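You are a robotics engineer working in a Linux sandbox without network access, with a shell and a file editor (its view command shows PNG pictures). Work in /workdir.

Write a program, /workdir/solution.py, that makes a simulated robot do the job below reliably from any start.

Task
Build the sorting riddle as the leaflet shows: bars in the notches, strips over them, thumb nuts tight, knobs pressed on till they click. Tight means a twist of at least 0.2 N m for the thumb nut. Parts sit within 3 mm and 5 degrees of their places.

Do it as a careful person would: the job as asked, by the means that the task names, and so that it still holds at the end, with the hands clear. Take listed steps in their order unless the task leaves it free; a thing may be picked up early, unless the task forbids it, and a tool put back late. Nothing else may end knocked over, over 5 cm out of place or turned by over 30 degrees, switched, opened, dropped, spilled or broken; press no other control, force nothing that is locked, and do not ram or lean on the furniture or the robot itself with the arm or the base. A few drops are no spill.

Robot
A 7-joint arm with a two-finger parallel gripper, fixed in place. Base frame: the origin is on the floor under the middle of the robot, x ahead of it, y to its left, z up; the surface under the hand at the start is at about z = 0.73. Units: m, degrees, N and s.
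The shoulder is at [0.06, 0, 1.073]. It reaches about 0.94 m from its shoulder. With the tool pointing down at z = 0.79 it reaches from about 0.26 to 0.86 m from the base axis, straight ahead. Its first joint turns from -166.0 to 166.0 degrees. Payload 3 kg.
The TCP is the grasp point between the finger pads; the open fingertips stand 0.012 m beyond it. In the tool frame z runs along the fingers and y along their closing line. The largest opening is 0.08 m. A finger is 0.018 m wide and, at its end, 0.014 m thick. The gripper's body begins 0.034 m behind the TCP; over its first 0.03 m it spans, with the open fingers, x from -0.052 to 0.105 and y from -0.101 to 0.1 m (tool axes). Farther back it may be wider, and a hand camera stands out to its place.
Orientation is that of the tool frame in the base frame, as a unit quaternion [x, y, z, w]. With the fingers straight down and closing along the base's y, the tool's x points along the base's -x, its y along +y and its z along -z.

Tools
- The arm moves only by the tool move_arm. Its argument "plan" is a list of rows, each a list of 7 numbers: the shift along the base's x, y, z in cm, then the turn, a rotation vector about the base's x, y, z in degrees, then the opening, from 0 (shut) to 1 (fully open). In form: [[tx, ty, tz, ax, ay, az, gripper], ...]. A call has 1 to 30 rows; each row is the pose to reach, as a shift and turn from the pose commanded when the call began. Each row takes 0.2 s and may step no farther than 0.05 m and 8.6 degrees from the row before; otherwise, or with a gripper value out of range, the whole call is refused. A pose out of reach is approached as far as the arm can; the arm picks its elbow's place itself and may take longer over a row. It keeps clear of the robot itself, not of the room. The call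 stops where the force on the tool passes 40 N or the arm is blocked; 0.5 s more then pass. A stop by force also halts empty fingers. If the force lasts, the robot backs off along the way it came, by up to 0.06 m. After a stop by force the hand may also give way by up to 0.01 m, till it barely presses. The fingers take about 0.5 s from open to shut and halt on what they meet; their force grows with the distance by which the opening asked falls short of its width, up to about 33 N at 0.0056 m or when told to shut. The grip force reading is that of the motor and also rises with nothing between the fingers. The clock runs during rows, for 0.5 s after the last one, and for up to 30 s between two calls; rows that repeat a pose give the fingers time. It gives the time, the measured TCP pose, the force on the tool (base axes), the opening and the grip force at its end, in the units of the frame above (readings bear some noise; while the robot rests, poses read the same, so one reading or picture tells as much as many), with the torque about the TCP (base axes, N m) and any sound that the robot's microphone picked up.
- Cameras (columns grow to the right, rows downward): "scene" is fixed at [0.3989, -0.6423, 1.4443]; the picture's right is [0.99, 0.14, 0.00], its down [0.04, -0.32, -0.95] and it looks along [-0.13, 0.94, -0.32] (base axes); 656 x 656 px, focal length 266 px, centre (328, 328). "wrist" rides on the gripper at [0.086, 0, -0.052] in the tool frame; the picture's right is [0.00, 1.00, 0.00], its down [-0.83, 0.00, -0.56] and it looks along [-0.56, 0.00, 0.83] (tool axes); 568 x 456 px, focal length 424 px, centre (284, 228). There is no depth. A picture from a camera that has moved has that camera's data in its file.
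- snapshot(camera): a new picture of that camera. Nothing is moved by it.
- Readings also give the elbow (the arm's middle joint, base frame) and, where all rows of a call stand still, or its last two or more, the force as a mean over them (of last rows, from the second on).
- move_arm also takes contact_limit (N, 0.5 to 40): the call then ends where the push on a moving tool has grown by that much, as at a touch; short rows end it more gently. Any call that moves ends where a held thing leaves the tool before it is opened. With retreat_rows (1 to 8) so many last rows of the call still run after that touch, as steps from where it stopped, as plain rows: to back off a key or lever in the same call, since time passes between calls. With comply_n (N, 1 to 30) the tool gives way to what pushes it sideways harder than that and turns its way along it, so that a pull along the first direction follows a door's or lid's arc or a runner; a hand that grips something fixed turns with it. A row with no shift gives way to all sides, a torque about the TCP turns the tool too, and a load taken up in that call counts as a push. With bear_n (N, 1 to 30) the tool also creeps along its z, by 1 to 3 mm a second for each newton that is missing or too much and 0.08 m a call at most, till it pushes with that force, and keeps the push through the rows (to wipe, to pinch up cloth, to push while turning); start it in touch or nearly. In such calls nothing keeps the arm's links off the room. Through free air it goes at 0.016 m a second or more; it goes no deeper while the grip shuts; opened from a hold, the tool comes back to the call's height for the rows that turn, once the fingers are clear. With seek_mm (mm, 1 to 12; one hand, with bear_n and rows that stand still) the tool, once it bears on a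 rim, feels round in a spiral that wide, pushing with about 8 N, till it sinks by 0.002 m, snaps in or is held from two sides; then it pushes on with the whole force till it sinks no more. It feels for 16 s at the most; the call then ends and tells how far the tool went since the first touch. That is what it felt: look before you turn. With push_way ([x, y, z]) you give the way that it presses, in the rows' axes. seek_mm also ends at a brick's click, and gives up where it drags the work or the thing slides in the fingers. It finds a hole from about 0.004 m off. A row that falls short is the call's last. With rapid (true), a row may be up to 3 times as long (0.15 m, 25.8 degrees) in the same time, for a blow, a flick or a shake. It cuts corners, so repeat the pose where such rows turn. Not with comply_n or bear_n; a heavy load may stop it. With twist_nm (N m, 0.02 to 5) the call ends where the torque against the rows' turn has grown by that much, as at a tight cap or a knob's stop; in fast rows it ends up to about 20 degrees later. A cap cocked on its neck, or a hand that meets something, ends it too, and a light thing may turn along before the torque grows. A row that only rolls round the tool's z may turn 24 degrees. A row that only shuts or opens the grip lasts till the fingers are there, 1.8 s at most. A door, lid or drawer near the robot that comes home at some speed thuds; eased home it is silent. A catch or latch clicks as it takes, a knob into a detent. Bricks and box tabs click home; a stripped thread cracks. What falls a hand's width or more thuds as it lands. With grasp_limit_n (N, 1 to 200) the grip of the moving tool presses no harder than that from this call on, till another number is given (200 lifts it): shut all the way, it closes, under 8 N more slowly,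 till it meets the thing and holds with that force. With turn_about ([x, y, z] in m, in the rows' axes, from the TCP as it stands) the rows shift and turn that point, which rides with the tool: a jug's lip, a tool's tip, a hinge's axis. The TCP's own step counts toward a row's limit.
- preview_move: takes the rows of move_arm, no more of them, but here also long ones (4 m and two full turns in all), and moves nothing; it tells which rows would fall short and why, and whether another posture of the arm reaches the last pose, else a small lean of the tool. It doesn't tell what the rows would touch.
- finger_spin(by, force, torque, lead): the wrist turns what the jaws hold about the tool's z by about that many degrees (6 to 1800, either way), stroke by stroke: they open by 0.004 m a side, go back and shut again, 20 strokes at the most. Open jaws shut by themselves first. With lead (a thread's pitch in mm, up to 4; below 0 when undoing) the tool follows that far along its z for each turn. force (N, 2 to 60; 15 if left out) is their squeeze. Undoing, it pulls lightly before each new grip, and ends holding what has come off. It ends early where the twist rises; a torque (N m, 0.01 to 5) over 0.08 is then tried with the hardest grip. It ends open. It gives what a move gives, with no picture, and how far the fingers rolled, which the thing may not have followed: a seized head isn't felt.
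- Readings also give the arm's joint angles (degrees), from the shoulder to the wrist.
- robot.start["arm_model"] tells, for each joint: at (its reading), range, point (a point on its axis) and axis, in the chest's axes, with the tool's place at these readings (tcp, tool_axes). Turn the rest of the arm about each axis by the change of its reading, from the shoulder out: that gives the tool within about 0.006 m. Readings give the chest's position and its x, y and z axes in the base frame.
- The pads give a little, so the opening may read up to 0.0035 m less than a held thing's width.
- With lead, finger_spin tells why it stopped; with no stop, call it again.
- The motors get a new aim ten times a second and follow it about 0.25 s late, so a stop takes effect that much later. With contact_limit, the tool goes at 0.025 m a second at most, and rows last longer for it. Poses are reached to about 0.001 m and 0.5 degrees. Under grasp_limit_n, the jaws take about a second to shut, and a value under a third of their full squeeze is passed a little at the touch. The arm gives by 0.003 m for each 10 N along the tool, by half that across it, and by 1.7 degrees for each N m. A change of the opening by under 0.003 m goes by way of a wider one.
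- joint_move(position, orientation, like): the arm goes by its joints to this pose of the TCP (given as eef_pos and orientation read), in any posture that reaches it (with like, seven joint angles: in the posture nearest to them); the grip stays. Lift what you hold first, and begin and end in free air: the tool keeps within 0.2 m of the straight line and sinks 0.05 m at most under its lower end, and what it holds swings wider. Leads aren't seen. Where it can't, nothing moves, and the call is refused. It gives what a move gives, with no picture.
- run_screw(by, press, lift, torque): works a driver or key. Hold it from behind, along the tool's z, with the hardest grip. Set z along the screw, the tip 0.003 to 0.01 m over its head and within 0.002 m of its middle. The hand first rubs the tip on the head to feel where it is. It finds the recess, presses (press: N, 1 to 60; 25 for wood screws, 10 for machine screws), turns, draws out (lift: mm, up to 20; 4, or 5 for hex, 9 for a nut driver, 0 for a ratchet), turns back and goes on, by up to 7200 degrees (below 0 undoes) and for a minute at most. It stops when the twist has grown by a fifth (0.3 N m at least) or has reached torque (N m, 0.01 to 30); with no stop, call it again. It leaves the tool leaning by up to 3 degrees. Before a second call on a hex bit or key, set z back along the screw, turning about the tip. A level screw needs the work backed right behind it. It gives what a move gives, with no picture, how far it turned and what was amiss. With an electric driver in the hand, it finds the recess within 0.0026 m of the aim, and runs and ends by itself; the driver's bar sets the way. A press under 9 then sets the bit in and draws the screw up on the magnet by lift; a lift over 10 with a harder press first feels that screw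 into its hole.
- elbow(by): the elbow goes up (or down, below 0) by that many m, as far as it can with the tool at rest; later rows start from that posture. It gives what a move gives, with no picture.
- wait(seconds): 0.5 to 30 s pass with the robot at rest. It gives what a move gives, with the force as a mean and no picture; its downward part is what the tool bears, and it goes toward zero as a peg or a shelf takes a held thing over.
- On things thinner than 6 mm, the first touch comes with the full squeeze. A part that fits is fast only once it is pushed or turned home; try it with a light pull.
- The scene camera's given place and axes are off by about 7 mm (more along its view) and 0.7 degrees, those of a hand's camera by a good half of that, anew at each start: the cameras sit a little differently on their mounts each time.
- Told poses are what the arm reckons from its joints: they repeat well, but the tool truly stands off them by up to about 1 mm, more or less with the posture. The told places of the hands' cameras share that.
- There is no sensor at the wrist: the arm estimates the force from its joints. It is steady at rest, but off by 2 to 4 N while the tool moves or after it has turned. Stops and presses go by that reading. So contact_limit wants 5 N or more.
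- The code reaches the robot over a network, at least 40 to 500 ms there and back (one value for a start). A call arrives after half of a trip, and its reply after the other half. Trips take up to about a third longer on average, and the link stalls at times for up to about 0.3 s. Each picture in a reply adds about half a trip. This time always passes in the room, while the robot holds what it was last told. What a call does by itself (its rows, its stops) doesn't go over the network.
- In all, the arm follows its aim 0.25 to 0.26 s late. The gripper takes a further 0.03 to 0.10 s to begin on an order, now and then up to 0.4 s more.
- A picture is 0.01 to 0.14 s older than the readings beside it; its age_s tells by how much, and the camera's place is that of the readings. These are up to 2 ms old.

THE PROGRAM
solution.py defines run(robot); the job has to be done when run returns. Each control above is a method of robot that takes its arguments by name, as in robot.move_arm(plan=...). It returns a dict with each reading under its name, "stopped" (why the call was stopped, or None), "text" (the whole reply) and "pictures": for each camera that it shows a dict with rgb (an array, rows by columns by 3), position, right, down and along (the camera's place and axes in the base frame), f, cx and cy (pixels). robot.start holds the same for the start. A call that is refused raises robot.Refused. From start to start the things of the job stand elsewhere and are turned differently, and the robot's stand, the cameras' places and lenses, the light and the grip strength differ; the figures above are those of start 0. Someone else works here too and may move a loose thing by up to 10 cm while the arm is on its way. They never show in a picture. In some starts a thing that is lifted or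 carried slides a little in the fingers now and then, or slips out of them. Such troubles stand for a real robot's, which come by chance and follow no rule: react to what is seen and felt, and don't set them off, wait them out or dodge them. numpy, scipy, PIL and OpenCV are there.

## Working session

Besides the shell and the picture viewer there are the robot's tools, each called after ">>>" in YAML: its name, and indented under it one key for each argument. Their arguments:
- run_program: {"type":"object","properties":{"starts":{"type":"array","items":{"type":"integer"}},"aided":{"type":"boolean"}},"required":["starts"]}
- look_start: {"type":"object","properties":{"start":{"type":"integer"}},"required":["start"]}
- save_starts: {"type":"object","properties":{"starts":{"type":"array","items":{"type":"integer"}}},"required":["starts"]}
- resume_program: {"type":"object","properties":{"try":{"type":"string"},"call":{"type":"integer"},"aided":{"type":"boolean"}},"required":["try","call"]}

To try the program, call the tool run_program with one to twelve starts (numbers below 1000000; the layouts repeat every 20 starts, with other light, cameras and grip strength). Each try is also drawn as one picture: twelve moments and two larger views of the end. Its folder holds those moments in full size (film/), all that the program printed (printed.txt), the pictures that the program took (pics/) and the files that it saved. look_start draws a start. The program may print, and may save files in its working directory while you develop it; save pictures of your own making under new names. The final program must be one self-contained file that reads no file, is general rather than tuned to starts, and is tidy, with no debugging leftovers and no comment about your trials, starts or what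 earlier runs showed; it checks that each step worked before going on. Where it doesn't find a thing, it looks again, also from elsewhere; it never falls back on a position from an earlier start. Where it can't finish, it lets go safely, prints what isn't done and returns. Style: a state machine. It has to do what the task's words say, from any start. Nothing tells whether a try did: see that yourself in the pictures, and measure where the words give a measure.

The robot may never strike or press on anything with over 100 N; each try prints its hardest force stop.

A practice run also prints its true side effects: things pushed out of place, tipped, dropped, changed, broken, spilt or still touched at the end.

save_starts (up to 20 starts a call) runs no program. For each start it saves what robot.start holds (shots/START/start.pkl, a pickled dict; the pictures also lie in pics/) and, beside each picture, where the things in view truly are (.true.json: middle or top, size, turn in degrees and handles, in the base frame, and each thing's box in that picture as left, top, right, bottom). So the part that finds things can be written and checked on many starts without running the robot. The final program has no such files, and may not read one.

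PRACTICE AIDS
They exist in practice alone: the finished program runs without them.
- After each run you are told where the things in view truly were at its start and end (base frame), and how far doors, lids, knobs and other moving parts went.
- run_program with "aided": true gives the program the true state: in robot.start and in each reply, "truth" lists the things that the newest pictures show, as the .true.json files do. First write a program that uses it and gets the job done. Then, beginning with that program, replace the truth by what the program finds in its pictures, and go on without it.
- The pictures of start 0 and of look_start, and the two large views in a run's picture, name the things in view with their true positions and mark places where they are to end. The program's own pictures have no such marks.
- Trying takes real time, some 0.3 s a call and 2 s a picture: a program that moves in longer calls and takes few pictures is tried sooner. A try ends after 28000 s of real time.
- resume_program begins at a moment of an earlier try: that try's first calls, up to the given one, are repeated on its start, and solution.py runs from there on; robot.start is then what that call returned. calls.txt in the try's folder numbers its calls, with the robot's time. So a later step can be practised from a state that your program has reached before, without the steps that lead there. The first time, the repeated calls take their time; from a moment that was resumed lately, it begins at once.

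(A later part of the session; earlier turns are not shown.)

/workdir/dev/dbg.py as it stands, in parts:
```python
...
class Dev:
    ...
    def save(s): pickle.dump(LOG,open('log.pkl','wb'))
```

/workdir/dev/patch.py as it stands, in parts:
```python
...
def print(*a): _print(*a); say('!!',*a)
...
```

```bash
cd /workdir; python3 - <<'EOF'
import glob,os,re
from PIL import Image, ImageDraw
d='runs/044_start117'
calls=[l.split() for l in open(d+'/calls.txt')]
snaps=[(int(c[0]),float(c[1])) for c in calls if len(c)>3 and c[3]=='snapshot']
pics=sorted(glob.glob(d+'/pics/*_wrist.png'),key=lambda p:int(os.path.basename(p).split('_')[0]))
print(len(snaps),len(pics))
print([ (os.path.basename(p)[:3],s) for p,s in zip(pics[-len(snaps):],snaps) if 640<s[1]<960])
sel=[(p,s) for p,s in zip(pics[-len(snaps):],snaps) if 700<s[1]<880]
W,H=284,228
n=len(sel); cols=5; rows=(n+cols-1)//cols
im=Image.new('RGB',(cols*W,rows*H))
for i,(p,s) in enumerate(sel):
    t=Image.open(p).convert('RGB').resize((W,H)); ImageDraw.Draw(t).text((3,3),f"{os.path.basename(p)[:3]} {s[1]:.0f}s",fill=(255,255,0))
    im.paste(t,((i%cols)*W,(i//cols)*H))
im.save('/tmp/sheet117.png'); print(im.size)
EOF
```

```text
92 93
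[('406', (364, 649.7)), ('420', (377, 669.8)), ('425', (382, 676.8)), ('428', (385, 681.9)), ('431', (388, 686.2)), ('435', (392, 694.4)), ('440', (397, 701.1)), ('444', (400, 706.1)), ('447', (403, 712.9)), ('450', (406, 718.8)), ('453', (409, 724.6)), ('459', (414, 752.7)), ('468', (423, 770.0)), ('478', (432, 784.8)), ('481', (435, 789.9)), ('484', (438, 797.2)), ('487', (441, 803.1)), ('490', (444, 809.0)), ('496', (449, 840.9)), ('504', (457, 850.5)), ('513', (466, 863.9)), ('516', (469, 869.0)), ('519', (472, 876.0)), ('523', (475, 881.8)), ('526', (478, 887.7)), ('529', (481, 912.9)), ('535', (487, 920.9))]
(1420, 912)
```

View /tmp/sheet117.png

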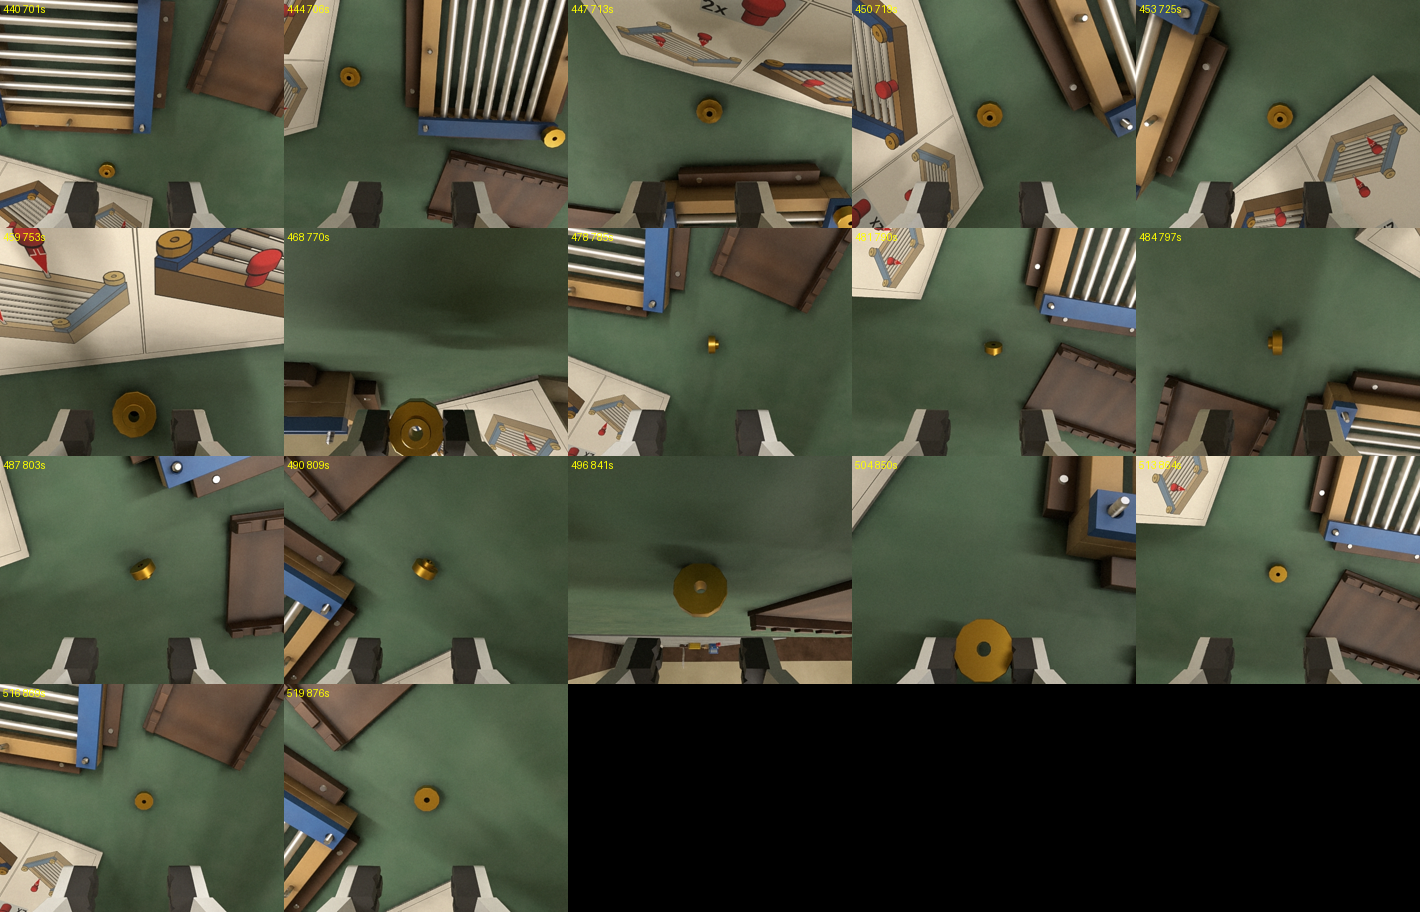

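```bash
cd /workdir; cmp solution.py runs/045_start109/solution.py && cmp solution.py runs/044_start110/solution.py && echo "same file as in the last 20 tries"; grep -n "open(\|truth\|pickle\|imwrite\|\.save(" solution.py
```

```text
same file as in the last 20 tries
```

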